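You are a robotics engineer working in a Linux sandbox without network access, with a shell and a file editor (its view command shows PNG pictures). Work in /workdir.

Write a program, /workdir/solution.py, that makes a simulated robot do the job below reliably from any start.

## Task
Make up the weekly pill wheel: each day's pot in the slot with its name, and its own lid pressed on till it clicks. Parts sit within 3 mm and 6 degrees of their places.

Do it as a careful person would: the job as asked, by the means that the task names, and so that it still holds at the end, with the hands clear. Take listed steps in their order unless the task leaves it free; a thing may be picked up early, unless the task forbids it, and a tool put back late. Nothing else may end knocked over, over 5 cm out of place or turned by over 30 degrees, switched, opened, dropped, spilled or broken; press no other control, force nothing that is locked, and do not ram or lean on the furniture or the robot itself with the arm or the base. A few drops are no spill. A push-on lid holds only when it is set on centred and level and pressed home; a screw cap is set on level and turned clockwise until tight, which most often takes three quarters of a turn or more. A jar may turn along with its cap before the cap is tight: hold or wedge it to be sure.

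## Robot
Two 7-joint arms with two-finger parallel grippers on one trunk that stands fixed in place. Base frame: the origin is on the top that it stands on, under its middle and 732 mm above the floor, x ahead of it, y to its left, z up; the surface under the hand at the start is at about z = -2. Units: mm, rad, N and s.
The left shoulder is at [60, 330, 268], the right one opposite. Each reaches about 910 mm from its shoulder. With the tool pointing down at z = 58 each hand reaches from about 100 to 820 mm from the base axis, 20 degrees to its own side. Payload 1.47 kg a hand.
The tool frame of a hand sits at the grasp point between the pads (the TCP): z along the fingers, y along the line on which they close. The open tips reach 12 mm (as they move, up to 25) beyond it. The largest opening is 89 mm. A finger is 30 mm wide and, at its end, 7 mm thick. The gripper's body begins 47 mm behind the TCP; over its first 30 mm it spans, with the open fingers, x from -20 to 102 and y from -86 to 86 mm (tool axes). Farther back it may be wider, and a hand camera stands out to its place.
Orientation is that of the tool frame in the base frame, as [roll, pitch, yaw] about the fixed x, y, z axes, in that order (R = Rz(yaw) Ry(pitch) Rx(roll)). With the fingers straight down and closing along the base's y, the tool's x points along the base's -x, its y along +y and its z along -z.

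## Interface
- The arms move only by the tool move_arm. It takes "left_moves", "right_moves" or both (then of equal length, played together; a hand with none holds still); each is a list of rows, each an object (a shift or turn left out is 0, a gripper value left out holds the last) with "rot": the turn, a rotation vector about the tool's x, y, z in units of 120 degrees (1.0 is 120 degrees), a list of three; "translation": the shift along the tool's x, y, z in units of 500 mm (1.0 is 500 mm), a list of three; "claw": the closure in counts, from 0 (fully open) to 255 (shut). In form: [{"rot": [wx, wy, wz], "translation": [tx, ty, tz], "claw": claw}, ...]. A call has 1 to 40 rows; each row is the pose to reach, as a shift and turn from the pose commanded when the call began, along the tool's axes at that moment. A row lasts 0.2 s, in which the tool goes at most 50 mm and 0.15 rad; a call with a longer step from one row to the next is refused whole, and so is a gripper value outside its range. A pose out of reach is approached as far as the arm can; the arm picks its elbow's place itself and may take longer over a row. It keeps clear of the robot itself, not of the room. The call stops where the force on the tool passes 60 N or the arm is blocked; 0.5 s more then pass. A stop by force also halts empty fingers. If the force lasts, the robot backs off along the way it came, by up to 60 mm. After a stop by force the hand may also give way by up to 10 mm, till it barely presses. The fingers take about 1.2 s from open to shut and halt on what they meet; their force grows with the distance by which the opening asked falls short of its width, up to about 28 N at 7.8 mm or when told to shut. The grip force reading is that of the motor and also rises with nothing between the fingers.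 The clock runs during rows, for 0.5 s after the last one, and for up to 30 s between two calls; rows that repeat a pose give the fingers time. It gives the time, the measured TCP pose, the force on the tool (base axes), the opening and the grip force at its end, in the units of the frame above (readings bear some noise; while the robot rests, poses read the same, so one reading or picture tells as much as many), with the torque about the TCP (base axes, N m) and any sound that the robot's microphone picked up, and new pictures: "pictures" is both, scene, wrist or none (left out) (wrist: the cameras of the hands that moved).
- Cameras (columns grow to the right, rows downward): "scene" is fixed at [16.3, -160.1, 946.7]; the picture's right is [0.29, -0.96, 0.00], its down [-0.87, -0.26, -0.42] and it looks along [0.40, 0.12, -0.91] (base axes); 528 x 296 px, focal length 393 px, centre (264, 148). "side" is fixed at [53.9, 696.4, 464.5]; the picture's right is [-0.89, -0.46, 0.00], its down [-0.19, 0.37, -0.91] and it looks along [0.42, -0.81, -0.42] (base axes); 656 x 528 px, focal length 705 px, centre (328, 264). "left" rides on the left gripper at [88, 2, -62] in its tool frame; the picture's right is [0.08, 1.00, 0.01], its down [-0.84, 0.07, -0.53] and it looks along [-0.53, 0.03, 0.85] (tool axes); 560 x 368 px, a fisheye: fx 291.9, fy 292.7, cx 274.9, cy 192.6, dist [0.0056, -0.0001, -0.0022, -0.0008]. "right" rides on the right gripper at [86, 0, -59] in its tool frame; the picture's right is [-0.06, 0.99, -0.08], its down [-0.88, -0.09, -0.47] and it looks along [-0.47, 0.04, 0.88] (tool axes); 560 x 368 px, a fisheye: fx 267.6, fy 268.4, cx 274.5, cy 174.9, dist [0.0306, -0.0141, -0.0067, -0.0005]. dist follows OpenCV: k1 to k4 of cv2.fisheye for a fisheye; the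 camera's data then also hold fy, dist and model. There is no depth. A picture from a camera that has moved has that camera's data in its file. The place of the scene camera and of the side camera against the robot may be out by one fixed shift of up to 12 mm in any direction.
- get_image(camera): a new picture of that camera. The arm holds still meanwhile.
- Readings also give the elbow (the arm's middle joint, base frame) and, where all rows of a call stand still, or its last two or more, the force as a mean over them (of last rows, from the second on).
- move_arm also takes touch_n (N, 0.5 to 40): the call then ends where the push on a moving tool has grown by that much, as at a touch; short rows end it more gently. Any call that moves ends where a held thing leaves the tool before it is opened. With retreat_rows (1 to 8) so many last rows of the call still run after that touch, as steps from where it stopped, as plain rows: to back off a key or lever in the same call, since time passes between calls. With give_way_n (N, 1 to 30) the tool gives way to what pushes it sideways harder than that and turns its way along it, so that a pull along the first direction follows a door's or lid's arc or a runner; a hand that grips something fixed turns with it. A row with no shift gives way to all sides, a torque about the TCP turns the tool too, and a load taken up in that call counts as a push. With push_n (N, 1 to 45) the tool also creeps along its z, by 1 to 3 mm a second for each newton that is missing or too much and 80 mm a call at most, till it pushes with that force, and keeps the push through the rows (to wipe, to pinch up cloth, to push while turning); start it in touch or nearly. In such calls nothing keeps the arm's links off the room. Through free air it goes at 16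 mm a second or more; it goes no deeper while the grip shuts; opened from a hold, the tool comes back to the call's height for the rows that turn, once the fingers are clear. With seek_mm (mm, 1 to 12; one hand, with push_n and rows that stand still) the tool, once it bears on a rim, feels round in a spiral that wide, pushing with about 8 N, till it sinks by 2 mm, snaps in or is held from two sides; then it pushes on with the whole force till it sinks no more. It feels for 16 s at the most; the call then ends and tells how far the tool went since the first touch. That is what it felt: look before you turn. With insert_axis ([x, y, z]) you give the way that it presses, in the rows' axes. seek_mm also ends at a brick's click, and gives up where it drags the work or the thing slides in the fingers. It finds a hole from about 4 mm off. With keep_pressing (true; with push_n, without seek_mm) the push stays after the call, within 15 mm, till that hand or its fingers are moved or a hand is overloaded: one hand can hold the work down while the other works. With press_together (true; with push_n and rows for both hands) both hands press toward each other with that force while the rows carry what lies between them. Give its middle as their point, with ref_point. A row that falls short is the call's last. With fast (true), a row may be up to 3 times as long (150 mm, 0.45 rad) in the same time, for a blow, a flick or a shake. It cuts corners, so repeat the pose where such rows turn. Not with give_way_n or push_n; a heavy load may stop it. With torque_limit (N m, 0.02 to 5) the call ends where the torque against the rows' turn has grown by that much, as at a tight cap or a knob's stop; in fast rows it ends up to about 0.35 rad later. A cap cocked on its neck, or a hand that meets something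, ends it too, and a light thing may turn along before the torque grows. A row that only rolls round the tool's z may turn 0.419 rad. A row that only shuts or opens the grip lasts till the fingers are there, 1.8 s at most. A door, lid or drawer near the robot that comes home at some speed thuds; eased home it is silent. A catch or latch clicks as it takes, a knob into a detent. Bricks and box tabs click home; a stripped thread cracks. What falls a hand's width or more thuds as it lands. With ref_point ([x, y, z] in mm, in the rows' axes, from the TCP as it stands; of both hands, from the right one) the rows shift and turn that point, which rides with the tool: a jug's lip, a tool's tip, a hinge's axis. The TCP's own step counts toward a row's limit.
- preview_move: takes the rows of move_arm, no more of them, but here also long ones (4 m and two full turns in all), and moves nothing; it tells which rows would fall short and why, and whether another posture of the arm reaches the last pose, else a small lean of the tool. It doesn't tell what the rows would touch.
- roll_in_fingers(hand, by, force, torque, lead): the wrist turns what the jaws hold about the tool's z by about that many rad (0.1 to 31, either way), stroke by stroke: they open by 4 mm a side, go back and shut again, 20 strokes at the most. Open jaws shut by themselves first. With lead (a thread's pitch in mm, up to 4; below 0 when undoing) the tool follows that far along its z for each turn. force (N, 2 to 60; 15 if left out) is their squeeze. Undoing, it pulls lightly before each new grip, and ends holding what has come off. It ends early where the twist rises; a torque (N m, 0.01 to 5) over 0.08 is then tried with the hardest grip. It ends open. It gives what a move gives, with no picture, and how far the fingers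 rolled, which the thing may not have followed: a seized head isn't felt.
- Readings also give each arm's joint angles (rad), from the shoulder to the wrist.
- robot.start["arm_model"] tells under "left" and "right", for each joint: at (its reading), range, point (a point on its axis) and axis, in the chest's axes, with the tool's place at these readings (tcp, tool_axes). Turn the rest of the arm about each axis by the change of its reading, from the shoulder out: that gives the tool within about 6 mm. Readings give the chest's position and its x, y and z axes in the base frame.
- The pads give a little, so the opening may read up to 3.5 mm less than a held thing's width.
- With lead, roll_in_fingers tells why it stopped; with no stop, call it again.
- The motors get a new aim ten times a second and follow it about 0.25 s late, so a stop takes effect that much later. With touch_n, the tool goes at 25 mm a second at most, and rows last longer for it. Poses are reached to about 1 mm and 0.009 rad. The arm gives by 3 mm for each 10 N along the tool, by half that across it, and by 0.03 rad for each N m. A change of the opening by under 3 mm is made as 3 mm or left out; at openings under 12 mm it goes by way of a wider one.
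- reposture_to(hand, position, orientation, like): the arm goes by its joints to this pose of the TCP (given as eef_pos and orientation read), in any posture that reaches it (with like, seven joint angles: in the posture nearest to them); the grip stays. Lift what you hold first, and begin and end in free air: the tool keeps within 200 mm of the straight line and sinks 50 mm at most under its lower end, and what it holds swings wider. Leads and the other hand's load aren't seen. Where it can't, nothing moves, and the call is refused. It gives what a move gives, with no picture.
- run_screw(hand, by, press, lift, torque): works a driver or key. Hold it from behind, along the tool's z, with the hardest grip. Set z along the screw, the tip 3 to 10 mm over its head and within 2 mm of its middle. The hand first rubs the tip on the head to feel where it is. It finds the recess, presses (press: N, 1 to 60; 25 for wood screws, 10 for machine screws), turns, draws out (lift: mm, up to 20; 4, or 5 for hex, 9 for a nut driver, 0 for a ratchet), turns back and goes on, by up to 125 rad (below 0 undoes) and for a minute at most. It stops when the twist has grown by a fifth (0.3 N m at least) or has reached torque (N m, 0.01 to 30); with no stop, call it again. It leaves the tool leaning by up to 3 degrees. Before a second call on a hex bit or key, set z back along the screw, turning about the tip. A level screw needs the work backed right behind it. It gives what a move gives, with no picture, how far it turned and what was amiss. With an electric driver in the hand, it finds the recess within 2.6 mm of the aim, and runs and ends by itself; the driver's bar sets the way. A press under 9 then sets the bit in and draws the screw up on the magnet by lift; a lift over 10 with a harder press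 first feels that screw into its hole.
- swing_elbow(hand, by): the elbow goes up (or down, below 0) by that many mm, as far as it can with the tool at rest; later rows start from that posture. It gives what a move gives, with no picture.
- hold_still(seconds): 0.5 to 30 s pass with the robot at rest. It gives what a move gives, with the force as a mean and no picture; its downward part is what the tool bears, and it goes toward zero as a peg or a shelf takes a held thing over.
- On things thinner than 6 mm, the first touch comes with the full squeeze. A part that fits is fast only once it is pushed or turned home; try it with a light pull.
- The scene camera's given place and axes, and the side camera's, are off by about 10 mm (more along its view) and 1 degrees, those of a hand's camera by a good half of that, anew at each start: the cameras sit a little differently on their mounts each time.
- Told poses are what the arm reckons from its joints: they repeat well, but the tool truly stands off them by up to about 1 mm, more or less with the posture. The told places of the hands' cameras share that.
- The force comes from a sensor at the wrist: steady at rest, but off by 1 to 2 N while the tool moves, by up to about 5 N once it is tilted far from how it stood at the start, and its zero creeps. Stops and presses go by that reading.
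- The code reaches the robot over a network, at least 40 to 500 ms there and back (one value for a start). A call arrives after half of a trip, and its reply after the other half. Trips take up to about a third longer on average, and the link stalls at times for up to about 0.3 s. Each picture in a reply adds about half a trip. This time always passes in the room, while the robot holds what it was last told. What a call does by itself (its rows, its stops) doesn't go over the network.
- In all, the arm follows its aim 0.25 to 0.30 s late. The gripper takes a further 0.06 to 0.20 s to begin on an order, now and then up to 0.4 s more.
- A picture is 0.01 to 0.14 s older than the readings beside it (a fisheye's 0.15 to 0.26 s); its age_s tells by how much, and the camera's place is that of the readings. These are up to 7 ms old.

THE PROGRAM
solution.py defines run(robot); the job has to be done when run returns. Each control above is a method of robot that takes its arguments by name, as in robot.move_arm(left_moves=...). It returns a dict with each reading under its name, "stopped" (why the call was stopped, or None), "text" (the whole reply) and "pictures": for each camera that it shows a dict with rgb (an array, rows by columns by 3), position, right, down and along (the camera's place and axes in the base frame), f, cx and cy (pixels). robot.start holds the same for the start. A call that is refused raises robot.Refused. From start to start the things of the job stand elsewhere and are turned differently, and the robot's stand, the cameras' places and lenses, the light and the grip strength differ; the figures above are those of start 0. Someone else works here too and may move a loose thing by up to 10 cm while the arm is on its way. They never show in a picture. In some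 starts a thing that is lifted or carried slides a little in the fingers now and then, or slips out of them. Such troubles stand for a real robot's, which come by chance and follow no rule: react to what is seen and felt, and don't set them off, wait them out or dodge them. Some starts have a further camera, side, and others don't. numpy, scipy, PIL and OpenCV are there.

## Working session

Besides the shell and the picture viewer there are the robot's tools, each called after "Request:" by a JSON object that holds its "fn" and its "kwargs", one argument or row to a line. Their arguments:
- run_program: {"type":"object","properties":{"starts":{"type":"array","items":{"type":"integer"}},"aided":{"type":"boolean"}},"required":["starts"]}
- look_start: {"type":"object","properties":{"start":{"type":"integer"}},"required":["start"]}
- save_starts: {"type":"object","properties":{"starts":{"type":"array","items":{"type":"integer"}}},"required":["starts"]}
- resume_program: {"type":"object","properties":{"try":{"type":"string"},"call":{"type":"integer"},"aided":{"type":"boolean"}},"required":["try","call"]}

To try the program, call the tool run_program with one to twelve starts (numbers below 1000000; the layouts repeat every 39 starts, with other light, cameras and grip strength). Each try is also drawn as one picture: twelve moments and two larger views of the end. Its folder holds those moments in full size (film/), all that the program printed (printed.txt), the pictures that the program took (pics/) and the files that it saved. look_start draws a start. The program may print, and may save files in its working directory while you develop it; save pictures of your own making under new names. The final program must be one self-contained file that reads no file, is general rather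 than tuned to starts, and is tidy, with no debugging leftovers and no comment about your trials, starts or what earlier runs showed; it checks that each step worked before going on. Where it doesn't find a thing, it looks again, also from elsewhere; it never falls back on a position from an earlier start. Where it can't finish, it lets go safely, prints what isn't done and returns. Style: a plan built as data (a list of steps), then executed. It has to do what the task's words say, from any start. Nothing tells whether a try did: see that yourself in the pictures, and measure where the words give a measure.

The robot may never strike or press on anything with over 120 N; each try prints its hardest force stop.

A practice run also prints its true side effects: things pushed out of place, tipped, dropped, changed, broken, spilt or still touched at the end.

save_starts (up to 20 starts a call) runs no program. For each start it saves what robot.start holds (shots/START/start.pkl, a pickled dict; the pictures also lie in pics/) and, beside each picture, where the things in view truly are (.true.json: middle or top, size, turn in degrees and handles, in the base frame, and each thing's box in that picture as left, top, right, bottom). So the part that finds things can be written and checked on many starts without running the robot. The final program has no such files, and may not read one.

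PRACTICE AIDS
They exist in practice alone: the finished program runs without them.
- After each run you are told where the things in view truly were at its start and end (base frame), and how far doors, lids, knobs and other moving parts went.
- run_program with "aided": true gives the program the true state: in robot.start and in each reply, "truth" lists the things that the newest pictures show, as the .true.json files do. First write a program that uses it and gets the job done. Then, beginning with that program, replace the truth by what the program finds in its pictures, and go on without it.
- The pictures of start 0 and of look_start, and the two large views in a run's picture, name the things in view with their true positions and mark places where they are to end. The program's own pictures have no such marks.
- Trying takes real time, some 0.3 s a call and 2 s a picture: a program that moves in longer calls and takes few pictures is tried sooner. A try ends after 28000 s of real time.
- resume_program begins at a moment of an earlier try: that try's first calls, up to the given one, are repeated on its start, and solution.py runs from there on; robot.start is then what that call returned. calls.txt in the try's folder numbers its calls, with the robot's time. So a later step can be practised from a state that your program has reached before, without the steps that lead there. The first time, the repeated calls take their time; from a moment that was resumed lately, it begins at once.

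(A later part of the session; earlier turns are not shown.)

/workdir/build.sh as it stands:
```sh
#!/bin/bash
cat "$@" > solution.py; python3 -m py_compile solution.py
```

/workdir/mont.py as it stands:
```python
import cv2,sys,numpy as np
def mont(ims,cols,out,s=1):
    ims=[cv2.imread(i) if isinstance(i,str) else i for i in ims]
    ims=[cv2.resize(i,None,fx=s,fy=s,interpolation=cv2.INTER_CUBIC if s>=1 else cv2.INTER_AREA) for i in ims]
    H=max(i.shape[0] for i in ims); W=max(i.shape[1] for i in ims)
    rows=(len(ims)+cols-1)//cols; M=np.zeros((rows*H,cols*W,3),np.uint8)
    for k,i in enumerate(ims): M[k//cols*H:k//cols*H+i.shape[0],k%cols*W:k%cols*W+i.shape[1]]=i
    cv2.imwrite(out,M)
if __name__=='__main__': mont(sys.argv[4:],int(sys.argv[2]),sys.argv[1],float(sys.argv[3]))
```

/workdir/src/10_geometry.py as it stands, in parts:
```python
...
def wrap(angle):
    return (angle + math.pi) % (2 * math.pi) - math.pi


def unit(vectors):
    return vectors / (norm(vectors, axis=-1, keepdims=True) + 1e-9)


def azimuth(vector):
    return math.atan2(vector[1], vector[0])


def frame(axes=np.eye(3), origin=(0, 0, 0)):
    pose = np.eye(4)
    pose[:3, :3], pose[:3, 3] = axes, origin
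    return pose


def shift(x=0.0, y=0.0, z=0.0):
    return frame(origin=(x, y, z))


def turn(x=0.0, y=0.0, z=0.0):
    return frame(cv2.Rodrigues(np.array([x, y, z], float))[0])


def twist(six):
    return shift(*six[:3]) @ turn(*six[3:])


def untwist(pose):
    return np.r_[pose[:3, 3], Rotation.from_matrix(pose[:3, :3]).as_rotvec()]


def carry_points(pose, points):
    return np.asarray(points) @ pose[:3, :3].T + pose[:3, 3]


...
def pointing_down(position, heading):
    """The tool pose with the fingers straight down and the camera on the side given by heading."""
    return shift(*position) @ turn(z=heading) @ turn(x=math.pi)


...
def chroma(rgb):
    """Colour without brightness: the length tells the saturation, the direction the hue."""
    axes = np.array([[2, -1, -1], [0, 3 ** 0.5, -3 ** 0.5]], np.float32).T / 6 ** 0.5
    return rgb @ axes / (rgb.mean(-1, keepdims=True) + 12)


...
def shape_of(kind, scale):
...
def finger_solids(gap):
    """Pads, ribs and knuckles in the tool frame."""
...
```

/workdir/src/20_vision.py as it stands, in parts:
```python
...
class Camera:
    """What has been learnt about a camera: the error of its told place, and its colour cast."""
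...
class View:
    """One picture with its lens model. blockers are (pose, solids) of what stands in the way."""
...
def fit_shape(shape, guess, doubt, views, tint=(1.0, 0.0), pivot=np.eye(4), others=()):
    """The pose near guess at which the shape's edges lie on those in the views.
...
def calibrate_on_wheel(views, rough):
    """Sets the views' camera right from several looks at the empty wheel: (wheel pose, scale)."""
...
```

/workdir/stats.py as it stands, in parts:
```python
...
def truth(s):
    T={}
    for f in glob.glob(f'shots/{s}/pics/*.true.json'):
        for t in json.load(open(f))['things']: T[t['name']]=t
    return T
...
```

```bash
cd /workdir; cat > src/40_motion.py <<'E'
# ------------------------------------------------------------------------------------------ motion

def heading_of(tool):
    """The tool's turn about the vertical, whatever its lean."""
    return math.atan2(tool[1, 0] + tool[0, 1], tool[0, 0] - tool[1, 1])


def lean_of(tool):
    """The rotation vector (base axes) that takes the tool from straight down to where it points."""
    return untwist(tool @ inv(pointing_down((0, 0, 0), heading_of(tool))))[3:]


def leaned(tool, lean, about=None):
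    about = tool[:3, 3] if about is None else about
    return shift(*about) @ turn(*lean) @ shift(*-about) @ tool


def straight(start, goal, step):
    """Poses along the straight line, at most step mm and a row's turn apart."""
    way = untwist(inv(start) @ goal)
    count = max(1, math.ceil(norm(way[:3]) / step), math.ceil(norm(way[3:]) / 0.12))
    return [start @ twist(way * k / count) for k in range(1, count + 1)]


class Arm:
    """One arm with its gripper and camera."""

    def __init__(self, robot, name):
        self.robot, self.name, self.reply, self.camera = robot, name, robot.start, Camera()
        model = robot.start["arm_model"][name]
        self.column = np.add(model["point"][0], robot.start["chest position"])[:2]
        self.roll_sense = -np.sign(np.dot(model["axis"][6], model["tool_axes"][2]))
        self.side = np.sign(self.column[1])
        self.lens = inv(self.pose) @ View(robot.start["pictures"][name], self.camera).told
        self.sounds = []

    def reading(self, name):
        return np.array(self.reply[f"{self.name}_{name}"], float)

    @property
    def pose(self):
        return frame(Rotation.from_euler("xyz", self.reading("orientation")).as_matrix(), self.reading("eef_pos"))

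    @property
    def gap(self):
        return float(self.reading("grip_width"))

    def roll_for(self, tool):
        """How far the camera is turned from pointing away from the column; the wrist ends near +-pi."""
        return wrap(heading_of(tool) - azimuth(tool[:2, 3] - self.column))

    def rows(self, poses, gap=None):
        back, rows = inv(self.pose), []
        for pose in poses:
            way = untwist(back @ pose)
            rows.append({"translation": (way[:3] / 500).tolist(), "rot": (way[3:] / math.radians(120)).tolist()})
            if gap is not None:
                rows[-1]["claw"] = int(np.clip(round(255 * (1 - gap / 89)), 0, 255))
        return {f"{self.name}_moves": rows}

    def move(self, poses, gap=None, **options):
        """Plays the poses; gives the reason why the arm stopped early, or None."""
        for first in range(0, len(poses), 40):
            self.reply = self.robot.move_arm(**self.rows(poses[first:first + 40], gap), **options)
            if self.reply["stopped"]:
                return self.reply["stopped"]
        return None

    def line(self, goal, step=30.0, gap=None, **options):
        return self.move([*straight(self.pose, goal, step), goal], gap, **options)

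    def grip(self, gap):
        self.move([self.pose] * 2, gap)

    def look(self):
        picture = self.robot.get_image(camera=self.name)["pictures"][self.name]
        return View(picture, self.camera, [(self.pose, finger_solids(self.gap))])

    def aiming(self, point, heading, pitch, distance, bearing=(0.0, 0.0)):
        """The tool pose from which the camera sees point at this distance and bearing off its axis."""
        axes = pointing_down((0, 0, 0), heading) @ turn(y=pitch)
        return shift(*(point - carry_points(axes @ self.lens, distance * unit(np.r_[bearing, 1])))) @ axes


E
cat > dev/devlog.py <<'E'
import pickle, time
class Logged:
    def __init__(s,robot): s.r=robot; s.start=robot.start; s.Refused=robot.Refused; s.log=[]; s.n=0; s.last=robot.start; s.tag=''; s.truth={}; s.note(robot.start)
    def note(s,r):
        for t in r.get('truth') or []: s.truth[t['name']]=t
    def __getattr__(s,name):
        def f(**kw):
            s.n+=1; r=getattr(s.r,name)(**kw); s.note(r)
            if 'clock' in r: s.last=r
            for cam,p in (r.get('pictures') or {}).items():
                p=dict(p); p['rgb']=cv2.imencode('.png',np.asarray(p['rgb']))[1]
                s.log.append(dict(n=s.n,tag=s.tag,cam=cam,pic=p,truth=r.get('truth'),last={k:v for k,v in s.last.items() if k not in('pictures','truth','text','arm_model')}))
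            return r
        return f
    def save(s): pickle.dump(s.log,open('log.pkl','wb'))
def fmt(v): 
    v=np.array(v,float)
    if v.shape==(4,4): v=untwist(v)*[1,1,1,57.3,57.3,57.3]
    return '['+' '.join('%.2f'%a for a in v)+']'
E
cat > dev/exp1.py <<'E'
def travel(A,goal,gap=None):
    s=A.pose; a0=azimuth(s[:2,3]-A.column); r0=A.roll_for(s); q=A.roll_sense*A.reading('joint angles')[6]; r0=q+wrap(r0-q); r1=A.roll_for(goal)
    dense=[]
    for t in np.linspace(0,1,300):
        p=s[:3,3]*(1-t)+goal[:3,3]*t
        dense.append(leaned(pointing_down(p,azimuth(p[:2]-A.column)+r0*(1-t)+r1*t),lean_of(s)*(1-t)+lean_of(goal)*t))
    out=[];last=s
    for d in dense:
        w=untwist(inv(last)@d)
        if norm(w[:3])>36 or norm(w[3:])>0.115: out.append(d); last=d
    st=A.move(out+[goal,goal],gap); say(A,'travel',goal,st)
def say(A,what,goal=None,st=None):
    extra={k:v for k,v in A.reply.items() if not k.startswith(('left','right','chest','clock','text','pictures','truth','stopped'))}
    print(A.robot.n,what,'' if goal is None else fmt(inv(goal)@A.pose),'F',fmt(A.reading('force')),'M',fmt(A.reading('wrist_torque')),'gap',A.gap,A.reading('grip_force'),'t',A.reply['clock'],(st or '')[:90],extra or '')
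def settle(A,goal):
    for k in range(2):
        A.move([goal,goal]); say(A,'  settle',goal)
def tpose(t,kind,s):
    return shift(*t['centre'])@turn(z=math.radians(t['yaw']-90))@shift(z=(16 if kind=='pot' else -5)*s)
def calib(A,c):
    az=azimuth(c[:2]-A.column); V=[]
    for side,pitch,dist,b in ((-1,0,300,(.3,-.3)),(-1,.55,170,(0,0)),(-1,0,165,(0,0)),(1,0,165,(0,0)),(1,.55,170,(0,0)),(1,0,300,(.3,-.3))):
        travel(A,A.aiming(c,az+side*A.side*math.pi/2,pitch,dist,b),gap=30); V.append(A.look())
    w,s=calibrate_on_wheel(V,shift(*c)); print('calib',fmt(w),s,fmt(A.camera.mount),A.camera.gains)
    return w,s
def run(robot):
    robot=Logged(robot)
    try:
        T=robot.truth; L=Arm(robot,'left'); R=Arm(robot,'right')
        travel(R,pointing_down((250,-520,290),-2.6+4.2))
        c=np.array(T['pill wheel base']['centre'])+[0,0,7]; print(T['pill wheel base'])
        robot.tag='calib'; W,s=calib(L,c); A=L; table=W[2,3]-24*s
        placed={}
        for kind,day in (('pot',1),('pot',3),('pot',2),('pot',4),('lid',3),('lid',4)):
            name=DAYS[day].lower()+' '+kind; robot.tag=name; print('=====',name,T[name]); sh=shape_of(kind,s); tint=chroma(DAY_RGB[day])
            P=tpose(T[name],kind,s); slot=lambda W: W@turn(z=-day*SECTOR)@shift(SLOT_MIDDLE*s,0,POT_HEIGHT*s)
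            if kind=='pot': G=[(pointing_down(((17-1.5)*s,0,24.5-15),h),3*s) for h in (math.pi/2,-math.pi/2)]; extra=3.2
            else: G=[(pointing_down((KNOB_X*s,0,25+3*s+1.5),h),12*s) for h in (0,math.pi)]; extra=7
            g,width=min(G,key=lambda g:max(abs(A.roll_for(P@g[0])),abs(A.roll_for(slot(W)@g[0])))+(9 if P[0,3]>450 and (P@g[0])[0,0]>0.3 else 0))
            travel(A,shift(z=130-(P@g)[2,3])@P@g@shift(x=-30),gap=width+extra); v1=A.look()
            f=fit_shape(sh,P,(2,2,2,.03,.03,.05),[v1],tint); print('fit1',fmt(inv(P)@f.pose),f.support); P1=f.pose
            pre=P1@g@shift(z=-27); A.line(pre); say(A,'pre',pre); v2=A.look()
            f=fit_shape(sh,P1,(2,2,2,.03,.03,.05),[v1,v2],tint); print('fit2',fmt(inv(P)@f.pose),f.support); P=f.pose
            pre=P@g@shift(z=-18); A.line(pre); say(A,'pre',pre); settle(A,pre)
            st=A.line(P@g,4,touch_n=5); say(A,'down',P@g,st); A.look()
            A.grip(0); say(A,'grip',P@g); hold=inv(A.pose)@P
            up=shift(z=table+(66+32*s if kind=='pot' else 82+6)-P[2,3])@A.pose; A.line(up,20); say(A,'lift',up)
            v=A.look(); f=fit_shape(sh,A.pose@hold,(1,1,1,.02,.02,.02),[v],tint); print('inhand',fmt(g@inv(A.pose)@f.pose),'expected',fmt(g@hold),f.support)
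            over=slot(W)@g; over[2,3]=up[2,3]; travel(A,over); v=A.look()
            f=fit_shape(sh,A.pose@hold,(1,1,1,.02,.02,.02),[v],tint); print('inhand',fmt(g@inv(A.pose)@f.pose),f.support); hold=inv(A.pose)@f.pose
            others=[(f.pose,sh.solids)]+[(p,shape_of(k[0],s).solids) for k,p in placed.items()]
            fw=fit_shape(shape_of('wheel',s),W,(2,2,.5,.002,.002,.03),[v],others=others); print('wheel',fmt(inv(W)@fw.pose),fw.support); W=shift(*fw.pose[:3,3])@turn(z=azimuth(fw.pose[:,0]))
            S=slot(W)
            if kind=='lid':
                fp=fit_shape(shape_of('pot',s),S,(.7,.7,.3,.003,.003,.02),[v],tint,others=[(f.pose,sh.solids)]+[(p,shape_of(k[0],s).solids) for k,p in placed.items() if k!=('pot',day)]); print('pot',fmt(inv(S)@fp.pose),fp.support,fp.count); S=fp.pose
            goal=S@inv(hold); pre=shift(z=(10 if kind=='pot' else 6)+4)@goal
            st=A.line(pre,5,touch_n=6); say(A,'entry',pre,st); settle(A,pre); A.look()
            st=A.line(shift(z=-2)@goal,1.5,touch_n=5); say(A,'insert',goal,st)
            if kind=='lid':
                for F in (10,20,30,44):
                    st=A.move([A.pose]*6,push_n=F); say(A,'push %d'%F,goal,st)
                    if 'click' in A.reply['text']: print(A.reply['text']); break
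            A.look()
            A.grip(width+extra); say(A,'open',goal); up=A.pose.copy(); up[2,3]=130; A.line(up,15); say(A,'up',up); v=A.look(); placed[kind,day]=S
            f=fit_shape(sh,S,(1,1,2,.03,.03,.03),[v],tint,others=[(p,shape_of(k[0],s).solids) for k,p in placed.items() if k!=(kind,day)]); print('check',fmt(inv(S)@f.pose),f.support,T[name],T['pill wheel base'])
        robot.get_image(camera='side')
    finally: robot.save()
E
chmod +x build.sh; ./build.sh src/10*.py src/20*.py src/40*.py dev/devlog.py dev/exp1.py
```

```text
(no output)
```

Request:
{"fn": "run_program", "kwargs": {
  "starts": [17],
  "aided": true
}}

```text
start 17: the program ran to its end; ended at 273 s after 160 calls; force stops 0; side effects: none; picture: runs/005_start17/film.png
truly, at the start (base frame, mm): pill wheel base middle [339.0, 16.0, 8.0], turned -102.0 degrees; monday pot middle [277.0, -257.0, 13.0], turned 89.0 degrees; tuesday pot middle [237.0, 219.0, 13.0], turned 101.0 degrees; wednesday pot middle [495.0, 190.0, 13.0], turned -6.0 degrees; thursday pot middle [288.0, 348.0, 13.0], turned -143.0 degrees; friday pot middle [336.0, 208.0, 13.0], turned 85.0 degrees; saturday pot middle [293.0, -128.0, 13.0], turned 87.0 degrees; sunday pot middle [372.0, -134.0, 13.0], turned -79.0 degrees; monday lid middle [194.0, -277.0, 8.0], turned 61.0 degrees; tuesday lid middle [408.0, -322.0, 6.0], turned 20.0 degrees; wednesday lid middle [185.0, -155.0, 6.0], turned 102.0 degrees; thursday lid middle [405.0, 171.0, 8.0], turned -12.0 degrees; friday lid middle [353.0, 317.0, 8.0], turned -89.0 degrees; saturday lid middle [421.0, 293.0, 8.0], turned 107.0 degrees; sunday lid middle [279.0, -306.0, 5.0], turned 1.0 degrees; white pot board middle [378.0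, 251.0, -5.0], turned -101.0 degrees
truly, at the end (base frame, mm): pill wheel base middle [340.0, 15.0, 8.0], turned -102.0 degrees; monday pot middle [277.0, -257.0, 13.0], turned 89.0 degrees; tuesday pot middle [322.0, 51.0, 29.0], turned -154.0 degrees; wednesday pot middle [358.0, 51.0, 29.0], turned 155.0 degrees; thursday pot middle [379.0, 25.0, 29.0], turned 103.0 degrees; friday pot middle [372.0, -9.0, 29.0], turned 52.0 degrees; saturday pot middle [293.0, -128.0, 13.0], turned 87.0 degrees; sunday pot middle [372.0, -134.0, 13.0], turned -79.0 degrees; monday lid middle [194.0, -277.0, 8.0], turned 61.0 degrees; tuesday lid middle [408.0, -322.0, 6.0], turned 20.0 degrees; wednesday lid middle [185.0, -155.0, 6.0], turned 102.0 degrees; thursday lid middle [379.0, 25.0, 49.0], turned 103.0 degrees; friday lid middle [372.0, -9.0, 49.0], turned 51.0 degrees; saturday lid middle [421.0, 293.0, 8.0], turned 107.0 degrees; sunday lid middle [279.0, -306.0, 5.0], turned 1.0 degrees; grey lid board middle [323.0, -199.0, -5.0], turned -97.0 degrees
settle [0.53 0.43 -0.33 0.02 -0.19 -0.12] F [-0.20 0.00 0.10] M [0.01 -0.03 0.00] gap 18.0 0.0 t 233.3  
139   settle [0.36 -0.56 0.68 0.02 -0.19 0.33] F [-0.40 0.00 0.30] M [0.01 -0.05 0.00] gap 18.0 0.0 t 234.6  
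140 down [-0.09 0.72 -0.32 0.13 0.27 -0.13] F [-0.20 0.30 0.20] M [-0.04 -0.02 0.00] gap 18.0 0.0 t 236.7  
142 grip [-0.09 0.82 -0.32 0.13 0.27 -0.13] F [-0.30 0.30 0.30] M [-0.04 -0.03 0.01] gap 11.2 27.9 t 238.9  
143 lift [-0.29 -0.50 0.27 -0.00 -0.06 0.00] F [-0.70 0.10 -0.40] M [-0.02 -0.09 0.00] gap 11.2 27.8 t 240.8  
inhand [0.54 -0.56 -0.08 0.15 -0.12 -0.26] expected [0.05 -0.77 -0.30 0.13 -0.27 -0.13] 0.38224161518242367
145 travel [0.17 0.09 -1.73 0.32 -0.40 -0.02] F [0.00 0.30 -0.10] M [-0.04 0.00 0.00] gap 11.2 27.7 t 248.9  
inhand [0.14 -0.89 -0.19 0.25 -0.40 -0.20] 0.5048391255600168
wheel [0.76 0.25 -0.31 -0.07 0.01 -0.06] 0.7635638767748232
pot [-0.05 -0.76 -0.08 -0.02 0.04 -0.33] 0.6336050527184585 167
147 entry [0.30 0.13 0.05 -0.17 0.25 -0.21] F [-0.30 0.20 0.00] M [-0.03 -0.05 0.00] gap 11.2 28.2 t 251.8  
148   settle [0.22 0.19 -0.05 -0.18 0.25 0.31] F [-0.20 0.20 0.00] M [-0.03 -0.02 0.00] gap 11.2 27.4 t 253.2  
149   settle [-0.69 0.01 -0.05 0.11 -0.15 -0.21] F [0.00 0.20 -0.20] M [-0.03 0.00 0.01] gap 11.2 27.8 t 254.4  
151 insert [-0.09 -0.20 -0.15 0.11 -0.20 0.31] F [-0.10 0.00 -0.20] M [-0.03 -0.07 0.01] gap 11.2 28.0 t 258.0 stopped in row 10 (left hand): the force on the tool changed by as much as was asked; the  {'heard': 'snap'}
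152 push 10 [-1.00 -0.37 0.65 0.22 -0.60 0.31] F [-1.10 1.20 10.70] M [-0.04 -0.09 0.02] gap 11.2 28.0 t 260.1  
153 push 20 [-1.03 -0.73 0.85 0.22 -0.60 0.31] F [-3.00 4.00 18.80] M [0.05 -0.07 0.03] gap 11.2 28.9 t 262.2  
154 push 30 [-1.60 -0.80 1.14 0.22 -0.72 0.31] F [-5.00 7.90 30.00] M [0.16 -0.01 0.04] gap 11.2 27.7 t 264.3  
155 push 44 [-1.23 -0.96 1.85 0.34 -0.95 0.31] F [-6.50 9.50 42.90] M [0.26 0.06 0.06] gap 11.2 28.3 t 266.4  
157 open [-1.06 -1.09 0.95 0.34 -0.83 0.31] F [-1.50 -0.50 1.90] M [-0.03 -0.07 0.00] gap 18.0 0.0 t 269.6  
158 up [0.47 0.79 24.29 -0.29 0.40 -0.00] F [-0.40 0.00 0.10] M [0.00 -0.05 0.00] gap 18.0 0.1 t 271.5  
check [0.15 1.18 0.55 -0.37 -0.36 -0.15] 0.32331657775948536 {'name': 'friday lid', 'centre': [372.0, -9.0, 49.0], 'size': [49.0, 31.0, 20.0], 'yaw': 51.0, 'tilt': 0, 'foot_top_z': [39.0, 59.0]} {'name': 'pill wheel base', 'centre': [340.0, 15.0, 8.0], 'size': [167.0, 167.0, 31.0], 'yaw': -102.0, 'tilt': 0, 'foot_top_z': [-8.0, 24.0]}
```

```bash
cd /workdir; cut -c1-200 runs/005_start17/printed.txt | sed 's/: the force on the tool changed by as much as was asked; the//' | head -135; grep heard runs/005_start17/printed.txt | cut -c1-30,200-
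```

```text
1 travel [-0.08 -0.60 0.30 -0.09 0.23 -0.06] F [0.10 0.10 0.00] M [-0.02 0.02 0.00] gap 88.7 0.1 t 3.8  
{'name': 'pill wheel base', 'centre': [339.0, 16.0, 8.0], 'size': [167.0, 167.0, 31.0], 'yaw': -102.0, 'tilt': 0, 'foot_top_z': [-8.0, 24.0]}
2 travel [0.27 -0.60 -0.46 0.09 0.00 0.21] F [0.00 0.10 0.30] M [-0.01 0.00 0.00] gap 29.6 0.1 t 6.4  
4 travel [0.22 0.93 0.15 0.19 0.17 -0.26] F [-0.10 -0.20 -0.20] M [0.02 0.00 0.00] gap 29.6 0.0 t 9.1  
6 travel [0.23 0.48 0.26 -0.09 -0.40 0.04] F [-0.20 0.10 0.10] M [-0.02 -0.03 -0.01] gap 29.6 0.1 t 11.8  
8 travel [0.22 0.34 -0.14 0.02 -0.23 0.02] F [-0.40 0.40 0.40] M [-0.07 -0.06 0.00] gap 29.6 0.0 t 19.1  
10 travel [0.13 -0.18 -0.37 -0.03 -0.11 0.11] F [-0.10 0.50 0.10] M [-0.07 -0.02 -0.03] gap 29.6 0.1 t 21.9  
12 travel [-0.37 -0.63 0.74 -0.09 0.00 -0.16] F [-0.10 -0.10 0.30] M [0.01 -0.01 0.00] gap 29.6 0.0 t 24.6  
calib [339.57 16.13 14.82 0.00 0.00 167.71] 0.9275985649357302 [-2.08 0.59 -9.98 0.85 0.08 -0.39] [1.0952665  0.97523373 0.9419877 ]
===== tuesday pot {'name': 'tuesday pot', 'centre': [237.0, 219.0, 13.0], 'size': [49.0, 31.0, 30.0], 'yaw': 101.0, 'tilt': 0, 'foot_top_z': [-2.0, 27.0]}
14 travel [0.13 -0.70 -0.20 0.03 0.00 0.01] F [-0.20 0.00 0.10] M [0.00 -0.02 0.00] gap 5.4 0.0 t 41.9  
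fit1 [0.18 0.05 -0.42 -0.06 -0.11 0.44] 0.7623432173530208
16 pre [0.08 0.41 0.25 0.10 -0.06 -0.07] F [0.00 -0.20 0.30] M [0.03 0.00 0.00] gap 5.4 0.1 t 44.2  
fit2 [0.15 0.15 -0.51 -0.03 -0.24 0.29] 0.8068118070390936
18 pre [0.36 -0.34 -0.80 -0.04 -0.03 0.30] F [-0.10 0.20 0.00] M [-0.03 -0.01 0.00] gap 5.4 0.0 t 46.1  
19   settle [-0.53 0.00 0.20 -0.04 0.09 -0.22] F [-0.10 0.30 0.10] M [-0.05 -0.01 0.00] gap 5.4 0.1 t 47.4  
20   settle [0.57 -0.39 0.30 -0.04 -0.03 -0.22] F [-0.10 0.20 0.30] M [-0.04 -0.01 0.00] gap 5.4 0.0 t 48.6  
21 down [-0.42 -0.00 -0.30 -0.04 -0.03 0.30] F [-0.30 0.00 0.20] M [0.00 -0.04 0.00] gap 5.4 0.1 t 50.8  
23 grip [-0.42 -0.00 -0.30 -0.04 0.09 0.30] F [-0.30 -0.10 0.10] M [0.01 -0.04 0.00] gap 2.7 24.8 t 53.2  
24 lift [0.16 0.74 -0.00 -0.00 0.00 -0.00] F [-0.40 -0.20 -0.20] M [0.02 -0.06 -0.01] gap 2.7 24.7 t 55.1  
inhand [-0.42 0.54 -0.64 0.44 0.06 0.40] expected [0.01 -0.48 -0.31 0.09 -0.04 0.30] 0.8246352378436974
26 travel [-0.18 0.11 0.70 -0.02 0.00 -0.03] F [0.00 0.40 -0.30] M [-0.04 0.00 0.00] gap 2.7 24.7 t 60.2  
inhand [-0.31 -0.00 -0.52 0.27 -0.10 0.56] 0.7536455273753527
wheel [-0.23 0.07 0.13 0.05 -0.01 -0.03] 0.8558641498543559
28 entry [0.91 0.23 -0.46 0.00 0.24 -0.10] F [-0.10 -0.20 -0.10] M [0.03 -0.01 0.00] gap 2.7 25.0 t 63.1  
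29   settle [0.01 0.01 0.73 0.00 -0.27 0.36] F [-0.10 0.20 0.10] M [-0.03 -0.01 0.00] gap 2.7 24.6 t 64.4  
30   settle [-0.08 -0.25 -0.07 0.00 0.24 -0.10] F [0.00 0.00 0.10] M [0.00 0.00 0.00] gap 2.7 24.7 t 65.7  
32 insert [-0.17 0.15 0.93 0.00 -0.16 -0.10] F [-0.50 0.30 3.10] M [-0.06 0.05 -0.01] gap 2.7 24.8 t 69.6  
34 open [-0.04 0.10 2.03 -0.11 -0.16 -0.10] F [-0.30 0.20 0.30] M [-0.04 -0.04 0.00] gap 5.1 0.0 t 71.9  
35 up [-0.09 -0.04 -0.40 0.11 0.00 -0.00] F [-0.20 0.20 0.00] M [-0.03 -0.03 -0.01] gap 5.1 0.0 t 74.2  
check [-0.17 0.87 -1.72 0.50 -0.50 -0.17] 0.6736096503157455 {'name': 'tuesday pot', 'centre': [322.0, 52.0, 29.0], 'size': [49.0, 31.0, 30.0], 'yaw': -154.0, 'tilt': 0, 'foot_top_z': [14.0, 44.0]} {'
===== thursday pot {'name': 'thursday pot', 'centre': [288.0, 348.0, 13.0], 'size': [49.0, 31.0, 30.0], 'yaw': -143.0, 'tilt': 0, 'foot_top_z': [-2.0, 27.0]}
37 travel [-0.87 0.01 -0.40 0.09 0.29 0.27] F [-0.10 -0.10 0.20] M [0.01 -0.02 0.00] gap 5.1 0.1 t 77.7  
fit1 [0.38 0.14 -1.36 -0.24 -0.95 0.16] 0.7154884017462997
39 pre [0.08 -0.30 0.32 0.06 -0.48 -0.24] F [-0.30 -0.10 0.40] M [0.01 -0.05 0.00] gap 5.1 0.1 t 80.0  
fit2 [0.32 -0.01 -0.68 0.04 -0.97 -0.02] 0.6889037887069688
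41 pre [-0.35 -0.16 -0.60 -0.19 0.33 0.13] F [0.00 0.30 0.50] M [-0.05 0.00 0.00] gap 5.1 0.0 t 81.9  
42   settle [0.77 0.20 0.60 -0.08 -0.07 0.14] F [-0.20 -0.10 0.20] M [0.01 -0.02 -0.01] gap 5.1 0.1 t 83.2  
43   settle [-0.41 -0.08 -0.50 0.44 0.03 -0.32] F [-0.30 0.20 0.20] M [-0.04 -0.03 -0.01] gap 5.1 0.0 t 84.5  
44 down [-0.09 0.33 0.10 0.04 -0.13 0.20] F [-0.20 0.00 0.30] M [0.00 -0.02 0.00] gap 5.1 0.0 t 86.6  
46 grip [-0.07 0.47 -0.10 -0.08 -0.13 0.20] F [-0.10 -0.20 0.60] M [-0.01 -0.02 0.00] gap 2.7 25.1 t 88.8  
47 lift [0.08 0.06 -0.13 -0.23 0.17 -0.12] F [-0.20 -0.10 0.20] M [0.01 -0.04 -0.01] gap 2.7 24.1 t 90.7  
inhand [-0.09 0.34 -0.30 0.81 0.13 0.42] expected [0.48 -0.14 -0.12 -0.13 -0.08 0.20] 0.7222863887145506
49 travel [-0.06 0.25 1.47 0.09 -0.23 0.10] F [-0.40 -0.10 -0.10] M [0.01 -0.06 -0.01] gap 2.7 24.5 t 95.8  
inhand [-0.25 0.57 -0.11 -0.05 0.22 0.36] 0.7409423298377231
wheel [0.23 0.57 -0.13 0.01 -0.04 0.05] 0.8499194556357906
51 entry [-0.56 -0.07 -0.63 -0.13 0.22 -0.32] F [-0.10 -0.10 0.10] M [0.01 -0.02 0.00] gap 2.7 25.0 t 98.7  
52   settle [0.63 0.11 -0.43 -0.19 -0.18 0.20] F [-0.20 0.10 0.10] M [-0.02 -0.02 0.00] gap 2.7 24.7 t 100.0  
53   settle [-0.41 0.17 -0.13 0.10 0.05 -0.03] F [-0.30 0.10 -0.10] M [-0.02 -0.05 0.00] gap 2.7 24.5 t 101.3  
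55 insert [-0.20 -0.29 0.87 0.10 -0.01 -0.03] F [-0.60 0.20 0.60] M [-0.02 -0.06 0.00] gap 2.7 24.7 t 105.1 stopped in row 12 (left hand)  
57 open [-0.23 -0.19 0.87 -0.02 -0.01 -0.03] F [-0.30 0.20 0.10] M [-0.03 -0.04 -0.01] gap 6.1 0.1 t 107.5  
58 up [0.13 0.34 -0.00 0.11 -0.00 -0.00] F [-0.20 -0.10 0.30] M [0.01 -0.03 -0.01] gap 6.1 0.0 t 109.8  
check [0.38 -0.01 -1.83 0.44 -2.77 -0.34] 0.6337722471243491 {'name': 'thursday pot', 'centre': [379.0, 24.0, 29.0], 'size': [49.0, 31.0, 30.0], 'yaw': 103.0, 'tilt': 0, 'foot_top_z': [14.0, 44.0]} {'
===== wednesday pot {'name': 'wednesday pot', 'centre': [495.0, 190.0, 13.0], 'size': [49.0, 31.0, 30.0], 'yaw': -6.0, 'tilt': 0, 'foot_top_z': [-2.0, 27.0]}
60 travel [-0.72 0.51 0.30 0.21 0.23 -0.12] F [-0.20 -0.20 0.40] M [0.02 -0.03 0.00] gap 6.1 0.1 t 114.9  
fit1 [0.16 -0.10 -1.42 0.08 -0.58 -0.59] 0.7902609690416154
62 pre [0.18 -0.37 0.17 -0.20 -0.43 -0.20] F [-0.30 -0.20 0.20] M [0.03 -0.04 0.00] gap 6.1 0.0 t 117.2  
fit2 [0.23 -0.29 -0.48 0.17 -0.27 -0.42] 0.7747345164372138
64 pre [0.74 0.16 -0.47 0.34 0.17 0.49] F [-0.30 0.10 0.30] M [-0.02 -0.05 0.00] gap 6.1 0.0 t 119.1  
65   settle [-0.39 -0.01 0.53 -0.47 -0.00 -0.19] F [-0.50 0.00 0.10] M [-0.01 -0.07 0.00] gap 6.1 0.0 t 120.4  
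66   settle [-0.37 0.19 -0.67 0.11 0.28 -0.19] F [-0.20 0.40 -0.10] M [-0.05 -0.03 0.00] gap 6.1 0.1 t 121.7  
67 down [-0.05 -0.05 0.73 -0.06 -0.12 0.32] F [-0.10 0.40 0.00] M [-0.06 -0.02 0.00] gap 6.1 0.0 t 123.8  
69 grip [-0.14 0.06 0.63 -0.06 -0.12 0.32] F [0.00 0.40 0.20] M [-0.06 0.00 0.00] gap 2.7 24.9 t 125.8  
70 lift [0.15 -0.42 -0.33 0.00 -0.00 0.00] F [-0.60 0.10 0.00] M [-0.02 -0.09 0.00] gap 2.7 25.2 t 127.7  
inhand [-0.01 0.17 0.17 0.14 0.01 0.40] expected [0.07 -0.23 0.62 -0.12 -0.06 0.32] 0.7565912680565543
72 travel [0.79 0.31 0.67 0.03 0.11 -0.21] F [-0.20 -0.10 0.10] M [0.01 -0.01 -0.01] gap 2.7 25.2 t 134.4  
inhand [0.12 0.75 0.38 -0.18 0.08 0.42] 0.7304585515964195
wheel [-0.33 -0.13 -0.04 0.02 -0.03 -0.18] 0.8064089167348902
74 entry [-1.22 -0.08 -0.49 -0.11 0.30 0.05] F [-0.30 0.00 0.10] M [0.00 -0.04 0.00] gap 2.7 25.1 t 137.3  
75   settle [0.44 -0.32 -0.40 0.01 -0.45 0.05] F [-0.40 0.20 -0.20] M [-0.02 -0.06 0.00] gap 2.7 25.2 t 138.6  
76   settle [0.30 -0.15 0.60 -0.04 0.30 0.05] F [-0.40 0.20 0.00] M [-0.02 -0.05 0.01] gap 2.7 25.2 t 139.9  
78 insert [-0.17 0.06 -6.20 0.01 0.18 0.05] F [-0.60 0.60 0.20] M [0.02 -0.05 0.01] gap 2.7 24.6 t 143.0 stopped in row 8 (left hand) c 
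80 open [-0.03 0.11 -6.30 0.01 0.30 0.05] F [-0.40 0.10 0.10] M [-0.01 -0.05 0.00] gap 6.5 0.1 t 145.4  
81 up [-0.31 -0.18 -0.60 -0.00 0.00 -0.00] F [-0.30 0.20 -0.10] M [-0.03 -0.05 -0.01] gap 6.5 0.0 t 147.4  
check [0.06 -0.41 -1.29 -0.24 -1.01 0.17] 0.7407007374011304 {'name': 'wednesday pot', 'centre': [358.0, 52.0, 29.0], 'size': [49.0, 31.0, 30.0], 'yaw': 155.0, 'tilt': 0, 'foot_top_z': [14.0, 44.0]} {
===== friday pot {'name': 'friday pot', 'centre': [336.0, 208.0, 13.0], 'size': [49.0, 31.0, 30.0], 'yaw': 85.0, 'tilt': 0, 'foot_top_z': [-2.0, 27.0]}
83 travel [0.43 -0.10 -0.10 -0.21 -0.40 -0.00] F [-0.10 -0.10 0.20] M [0.01 -0.01 -0.01] gap 6.5 0.1 t 151.4  
fit1 [-0.66 0.56 -1.84 -0.28 -0.40 0.52] 0.7720848182091355
85 pre [0.42 0.35 -0.30 -0.02 0.00 -0.18] F [-0.10 -0.20 0.30] M [0.03 -0.01 0.00] gap 6.5 0.0 t 153.6  
fit2 [-0.71 0.47 -1.09 -0.23 -0.35 0.32] 0.7446385880733712
87 pre [0.17 -0.20 -0.06 0.03 0.05 0.15] F [-0.20 0.00 0.10] M [-0.01 -0.03 0.00] gap 6.5 0.1 t 155.5  
88   settle [-0.51 0.15 0.04 0.03 0.05 0.15] F [-0.20 0.00 0.10] M [0.00 -0.03 0.00] gap 6.5 0.0 t 156.8  
89   settle [0.37 -0.12 -0.16 0.03 0.05 -0.37] F [-0.20 0.00 0.20] M [0.00 -0.03 0.00] gap 6.5 0.0 t 158.1  
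90 down [0.30 -0.01 0.44 -0.03 0.05 0.15] F [-0.30 -0.10 0.40] M [0.01 -0.05 0.01] gap 6.5 0.1 t 160.2  
92 grip [0.30 -0.01 0.44 -0.03 0.05 0.15] F [-0.20 0.00 0.30] M [0.01 -0.04 0.00] gap 2.7 25.3 t 162.7  
93 lift [-0.44 -0.47 -0.42 -0.00 -0.00 0.00] F [0.00 -0.10 0.30] M [0.00 0.00 0.00] gap 2.7 24.4 t 164.5  
inhand [-0.18 1.08 0.17 0.82 0.05 0.45] expected [-0.00 0.27 0.44 0.05 -0.03 0.15] 0.8164842761306104
95 travel [0.63 0.04 0.58 -0.09 -0.00 0.17] F [-0.50 -0.20 0.00] M [0.03 -0.07 0.00] gap 2.7 24.7 t 167.7  
inhand [-0.46 1.19 0.91 0.38 0.28 0.62] 0.7953008793759067
wheel [0.70 0.23 -0.01 0.01 -0.01 0.02] 0.8506133306463024
97 entry [-0.78 0.39 0.21 0.04 0.02 -0.20] F [-0.20 0.00 0.10] M [0.01 -0.03 0.01] gap 2.7 24.9 t 170.6  
98   settle [0.90 0.07 -0.97 0.04 0.02 -0.20] F [-0.10 0.10 0.20] M [-0.02 -0.01 0.00] gap 2.7 24.9 t 171.9  
99   settle [-0.23 -0.69 0.02 0.04 0.02 0.31] F [-0.40 0.30 0.20] M [-0.04 -0.05 0.00] gap 2.7 24.7 t 173.2  
101 insert [-0.31 -0.23 -6.68 -0.07 0.02 0.31] F [-0.50 0.50 0.50] M [-0.02 -0.06 0.01] gap 2.7 24.6 t 176.3 stopped in row 8 (left hand) c 
103 open [-0.97 -0.09 -6.89 -0.01 0.02 -0.20] F [-0.70 -0.10 0.20] M [0.02 -0.09 -0.01] gap 5.4 0.0 t 178.6  
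104 up [0.34 0.11 0.20 0.00 -0.00 -0.00] F [-0.30 -0.60 0.00] M [0.09 -0.04 0.00] gap 5.4 0.1 t 180.7  
check [0.03 0.59 -1.73 1.36 -1.03 -0.62] 0.6673228631043423 {'name': 'friday pot', 'centre': [370.0, -10.0, 29.0], 'size': [49.0, 31.0, 30.0], 'yaw': 52.0, 'tilt': 0, 'foot_top_z': [14.0, 44.0]} {'nam
===== thursday lid {'name': 'thursday lid', 'centre': [405.0, 171.0, 8.0], 'size': [49.0, 31.0, 20.0], 'yaw': -12.0, 'tilt': 0, 'foot_top_z': [-2.0, 18.0]}
106 travel [0.04 -0.93 -0.20 -0.02 0.11 0.33] F [-0.30 0.00 0.20] M [0.00 -0.04 0.00] gap 18.4 0.1 t 183.9  
fit1 [0.44 0.16 0.55 -0.01 0.05 -0.34] 0.6071279945246201
108 pre [0.09 -0.38 1.00 -0.20 -0.06 -0.06] F [-0.30 0.10 0.30] M [-0.01 -0.05 -0.01] gap 18.4 0.0 t 186.1  
fit2 [0.58 0.25 0.95 -0.09 0.03 -0.21] 0.5346502903165601
110 pre [0.28 0.21 -1.01 -0.12 -0.08 0.06] F [-0.50 0.20 0.20] M [-0.04 -0.07 0.00] gap 18.4 0.0 t 188.0  
111   settle [0.09 -0.16 -0.01 -0.12 -0.08 0.06] F [-0.50 0.20 0.00] M [-0.03 -0.07 0.00] gap 18.4 0.0 t 189.3  
112   settle [-0.66 0.62 0.19 0.58 0.15 0.06] F [-0.40 -0.20 0.10] M [0.03 -0.06 0.00] gap 18.4 0.0 t 190.6  
113 down [0.29 -0.74 -0.21 -0.12 -0.08 0.12] F [-0.40 0.20 0.30] M [-0.03 -0.05 0.00] gap 18.4 0.1 t 192.7  
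115 grip [0.06 -0.38 -0.01 -0.12 -0.08 -0.23] F [-0.30 -0.10 0.40] M [0.01 -0.03 0.00] gap 11.2 28.3 t 194.9  
116 lift [0.16 0.27 -0.15 -0.00 0.00 -0.00] F [-0.70 0.40 0.10] M [-0.06 -0.10 0.00] gap 11.2 27.8 t 196.8  
inhand [-0.05 -0.58 -0.57 0.26 -0.22 -0.01] expected [-0.02 -0.34 -0.00 0.12 -0.08 -0.23] 0.5632979864677377
118 travel [0.68 -0.25 0.75 -0.26 -0.23 -0.13] F [-0.10 0.10 -0.20] M [-0.02 -0.01 0.00] gap 11.2 27.8 t 202.2  
inhand [-0.10 -0.01 0.22 0.22 -0.12 0.04] 0.4828248609047946
wheel [-0.74 -0.48 0.17 0.02 -0.03 -0.06] 0.6887425662507639
pot [0.40 -0.41 -0.07 0.01 -0.02 0.07] 0.5201249335763644 157
120 entry [-0.71 0.26 -0.47 0.30 -0.13 -0.04] F [-0.40 0.20 0.00] M [-0.03 -0.05 0.00] gap 11.2 27.4 t 205.1  
121   settle [0.31 -0.12 -0.77 -0.12 0.44 0.47] F [-0.70 0.30 0.20] M [-0.04 -0.09 0.00] gap 11.2 28.1 t 206.4  
122   settle [0.29 -0.03 0.53 -0.23 -0.07 -0.04] F [-0.30 0.50 -0.30] M [-0.08 -0.04 0.00] gap 11.2 27.9 t 207.7  
124 insert [-0.56 0.50 -1.87 0.30 -0.07 -0.04] F [-0.30 -0.10 1.40] M [0.01 -0.04 0.00] gap 11.2 27.6 t 210.7 stopped in row 8 (left hand) c
125 push 10 [0.51 0.75 -0.77 0.11 0.10 -0.16] F [-0.30 1.50 10.00] M [0.03 -0.09 -0.01] gap 11.2 28.0 t 212.8  {'heard': 'snap'}
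126 push 20 [0.64 1.09 -0.67 0.23 0.22 -0.04] F [-1.60 4.80 19.90] M [0.16 -0.03 -0.07] gap 11.2 28.3 t 214.9  
127 push 30 [0.62 1.19 -0.47 -0.12 0.22 -0.04] F [-3.20 6.80 29.60] M [0.18 0.02 -0.05] gap 11.2 27.7 t 217.0  
128 push 44 [0.89 1.34 1.83 -0.00 0.39 -0.04] F [-6.10 12.60 44.30] M [0.37 0.06 -0.02] gap 11.2 28.3 t 219.1  
130 open [0.57 1.38 0.84 -0.00 0.27 0.07] F [-0.40 -0.50 1.60] M [-0.02 -0.06 0.01] gap 18.0 0.0 t 222.4  
131 up [-0.66 -1.97 23.19 0.41 -0.46 0.00] F [-0.70 0.00 -0.10] M [0.01 -0.10 0.00] gap 18.0 0.1 t 224.3  
check [0.49 1.04 -0.22 -0.37 -0.11 0.09] 0.3748947141789548 {'name': 'thursday lid', 'centre': [379.0, 26.0, 49.0], 'size': [49.0, 31.0, 20.0], 'yaw': 103.0, 'tilt': 0, 'foot_top_z': [39.0, 59.0]} {'n
===== friday lid {'name': 'friday lid', 'centre': [353.0, 317.0, 8.0], 'size': [49.0, 31.0, 20.0], 'yaw': -89.0, 'tilt': 0, 'foot_top_z': [-2.0, 18.0]}
133 travel [-1.41 0.34 0.40 -0.26 0.40 -0.32] F [-0.10 0.10 0.20] M [-0.01 -0.01 0.00] gap 18.0 0.1 t 227.9  
fit1 [-0.10 0.31 -0.89 -0.25 -0.37 -0.41] 0.6446989715899545
135 pre [-0.27 -0.50 0.43 0.13 -0.31 0.02] F [-0.40 0.10 0.30] M [-0.02 -0.05 0.00] gap 18.0 0.0 t 230.1  
fit2 [-0.21 0.37 -0.28 -0.31 -0.90 -0.55] 0.5625115140876679
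137 pre [-0.57 0.53 -0.11 0.07 0.21 -0.13] F [-0.50 0.10 0.10] M [-0.01 -0.07 0.00] gap 18.0 0.0 t 232.0  
138   settle [0.53 0.43 -0.33 0.02 -0.19 -0.12] F [-0.20 0.00 0.10] M [0.01 -0.03 0.00] gap 18.0 0.0 t 233.3  
139   settle [0.36 -0.56 0.68 0.02 -0.19 0.33] F [-0.40 0.00 0.30] M [0.01 -0.05 0.00] gap 18.0 0.0 t 234.6  
140 down [-0.09 0.72 -0.32 0.13 0.27 -0.13] F [-0.20 0.30 0.20] M [-0.04 -0.02 0.00] gap 18.0 0.0 t 236.7  
142 grip [-0.09 0.82 -0.32 0.13 0.27 -0.13] F [-0.30 0.30 0.30] M [-0.04 -0.03 0.01] gap 11.2 27.9 t 238.9  
143 lift [-0.29 -0.50 0.27 -0.00 -0.06 0.00] F [-0.70 0.10 -0.40] M [-0.02 -0.09 0.00] gap 11.2 27.8 t 240.8  
125 push 10 [0.51 0.75 -0.77 0
151 insert [-0.09 -0.20 -0.15 e  {'heard': 'snap'}
```

```bash
cd /workdir; P=runs/005_start17/pics; python3 mont.py v/a.png 3 1 $P/061_left.png $P/063_left.png $P/068_left.png $P/073_left.png $P/077_left.png $P/082_left.png $P/109_left.png $P/119_left.png $P/123_left.png $P/146_left.png $P/156_left.png $P/159_left.png
```

```text
[ WARN:0@0.018] global loadsave.cpp:275 findDecoder imread_('runs/005_start17/pics/063_left.png'): can't open/read file: check file path/integrity
[ WARN:0@0.018] global loadsave.cpp:275 findDecoder imread_('runs/005_start17/pics/068_left.png'): can't open/read file: check file path/integrity
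[ WARN:0@0.018] global loadsave.cpp:275 findDecoder imread_('runs/005_start17/pics/073_left.png'): can't open/read file: check file path/integrity
[ WARN:0@0.018] global loadsave.cpp:275 findDecoder imread_('runs/005_start17/pics/077_left.png'): can't open/read file: check file path/integrity
[ WARN:0@0.018] global loadsave.cpp:275 findDecoder imread_('runs/005_start17/pics/082_left.png'): can't open/read file: check file path/integrity
[ WARN:0@0.018] global loadsave.cpp:275 findDecoder imread_('runs/005_start17/pics/109_left.png'): can't open/read file: check file path/integrity
[ WARN:0@0.018] global loadsave.cpp:275 findDecoder imread_('runs/005_start17/pics/119_left.png'): can't open/read file: check file path/integrity
[ WARN:0@0.024] global loadsave.cpp:275 findDecoder imread_('runs/005_start17/pics/146_left.png'): can't open/read file: check file path/integrity
[ WARN:0@0.031] global loadsave.cpp:275 findDecoder imread_('runs/005_start17/pics/159_left.png'): can't open/read file: check file path/integrity
Traceback (most recent call last):
  File "/workdir/mont.py", line 9, in <module>
    if __name__=='__main__': mont(sys.argv[4:],int(sys.argv[2]),sys.argv[1],float(sys.argv[3]))
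                             ~~~~^^^^^^^^^^^^^^^^^^^^^^^^^^^^^^^^^^^^^^^^^^^^^^^^^^^^^^^^^^^^^^
  File "/workdir/mont.py", line 4, in mont
    ims=[cv2.resize(i,None,fx=s,fy=s,interpolation=cv2.INTER_CUBIC if s>=1 else cv2.INTER_AREA) for i in ims]
         ~~~~~~~~~~^^^^^^^^^^^^^^^^^^^^^^^^^^^^^^^^^^^^^^^^^^^^^^^^^^^^^^^^^^^^^^^^^^^^^^^^^^^^
cv2.error: OpenCV(4.12.0) /io/opencv/modules/imgproc/src/resize.cpp:4208: error: (-215:Assertion failed) !ssize.empty() in function 'resize'
```

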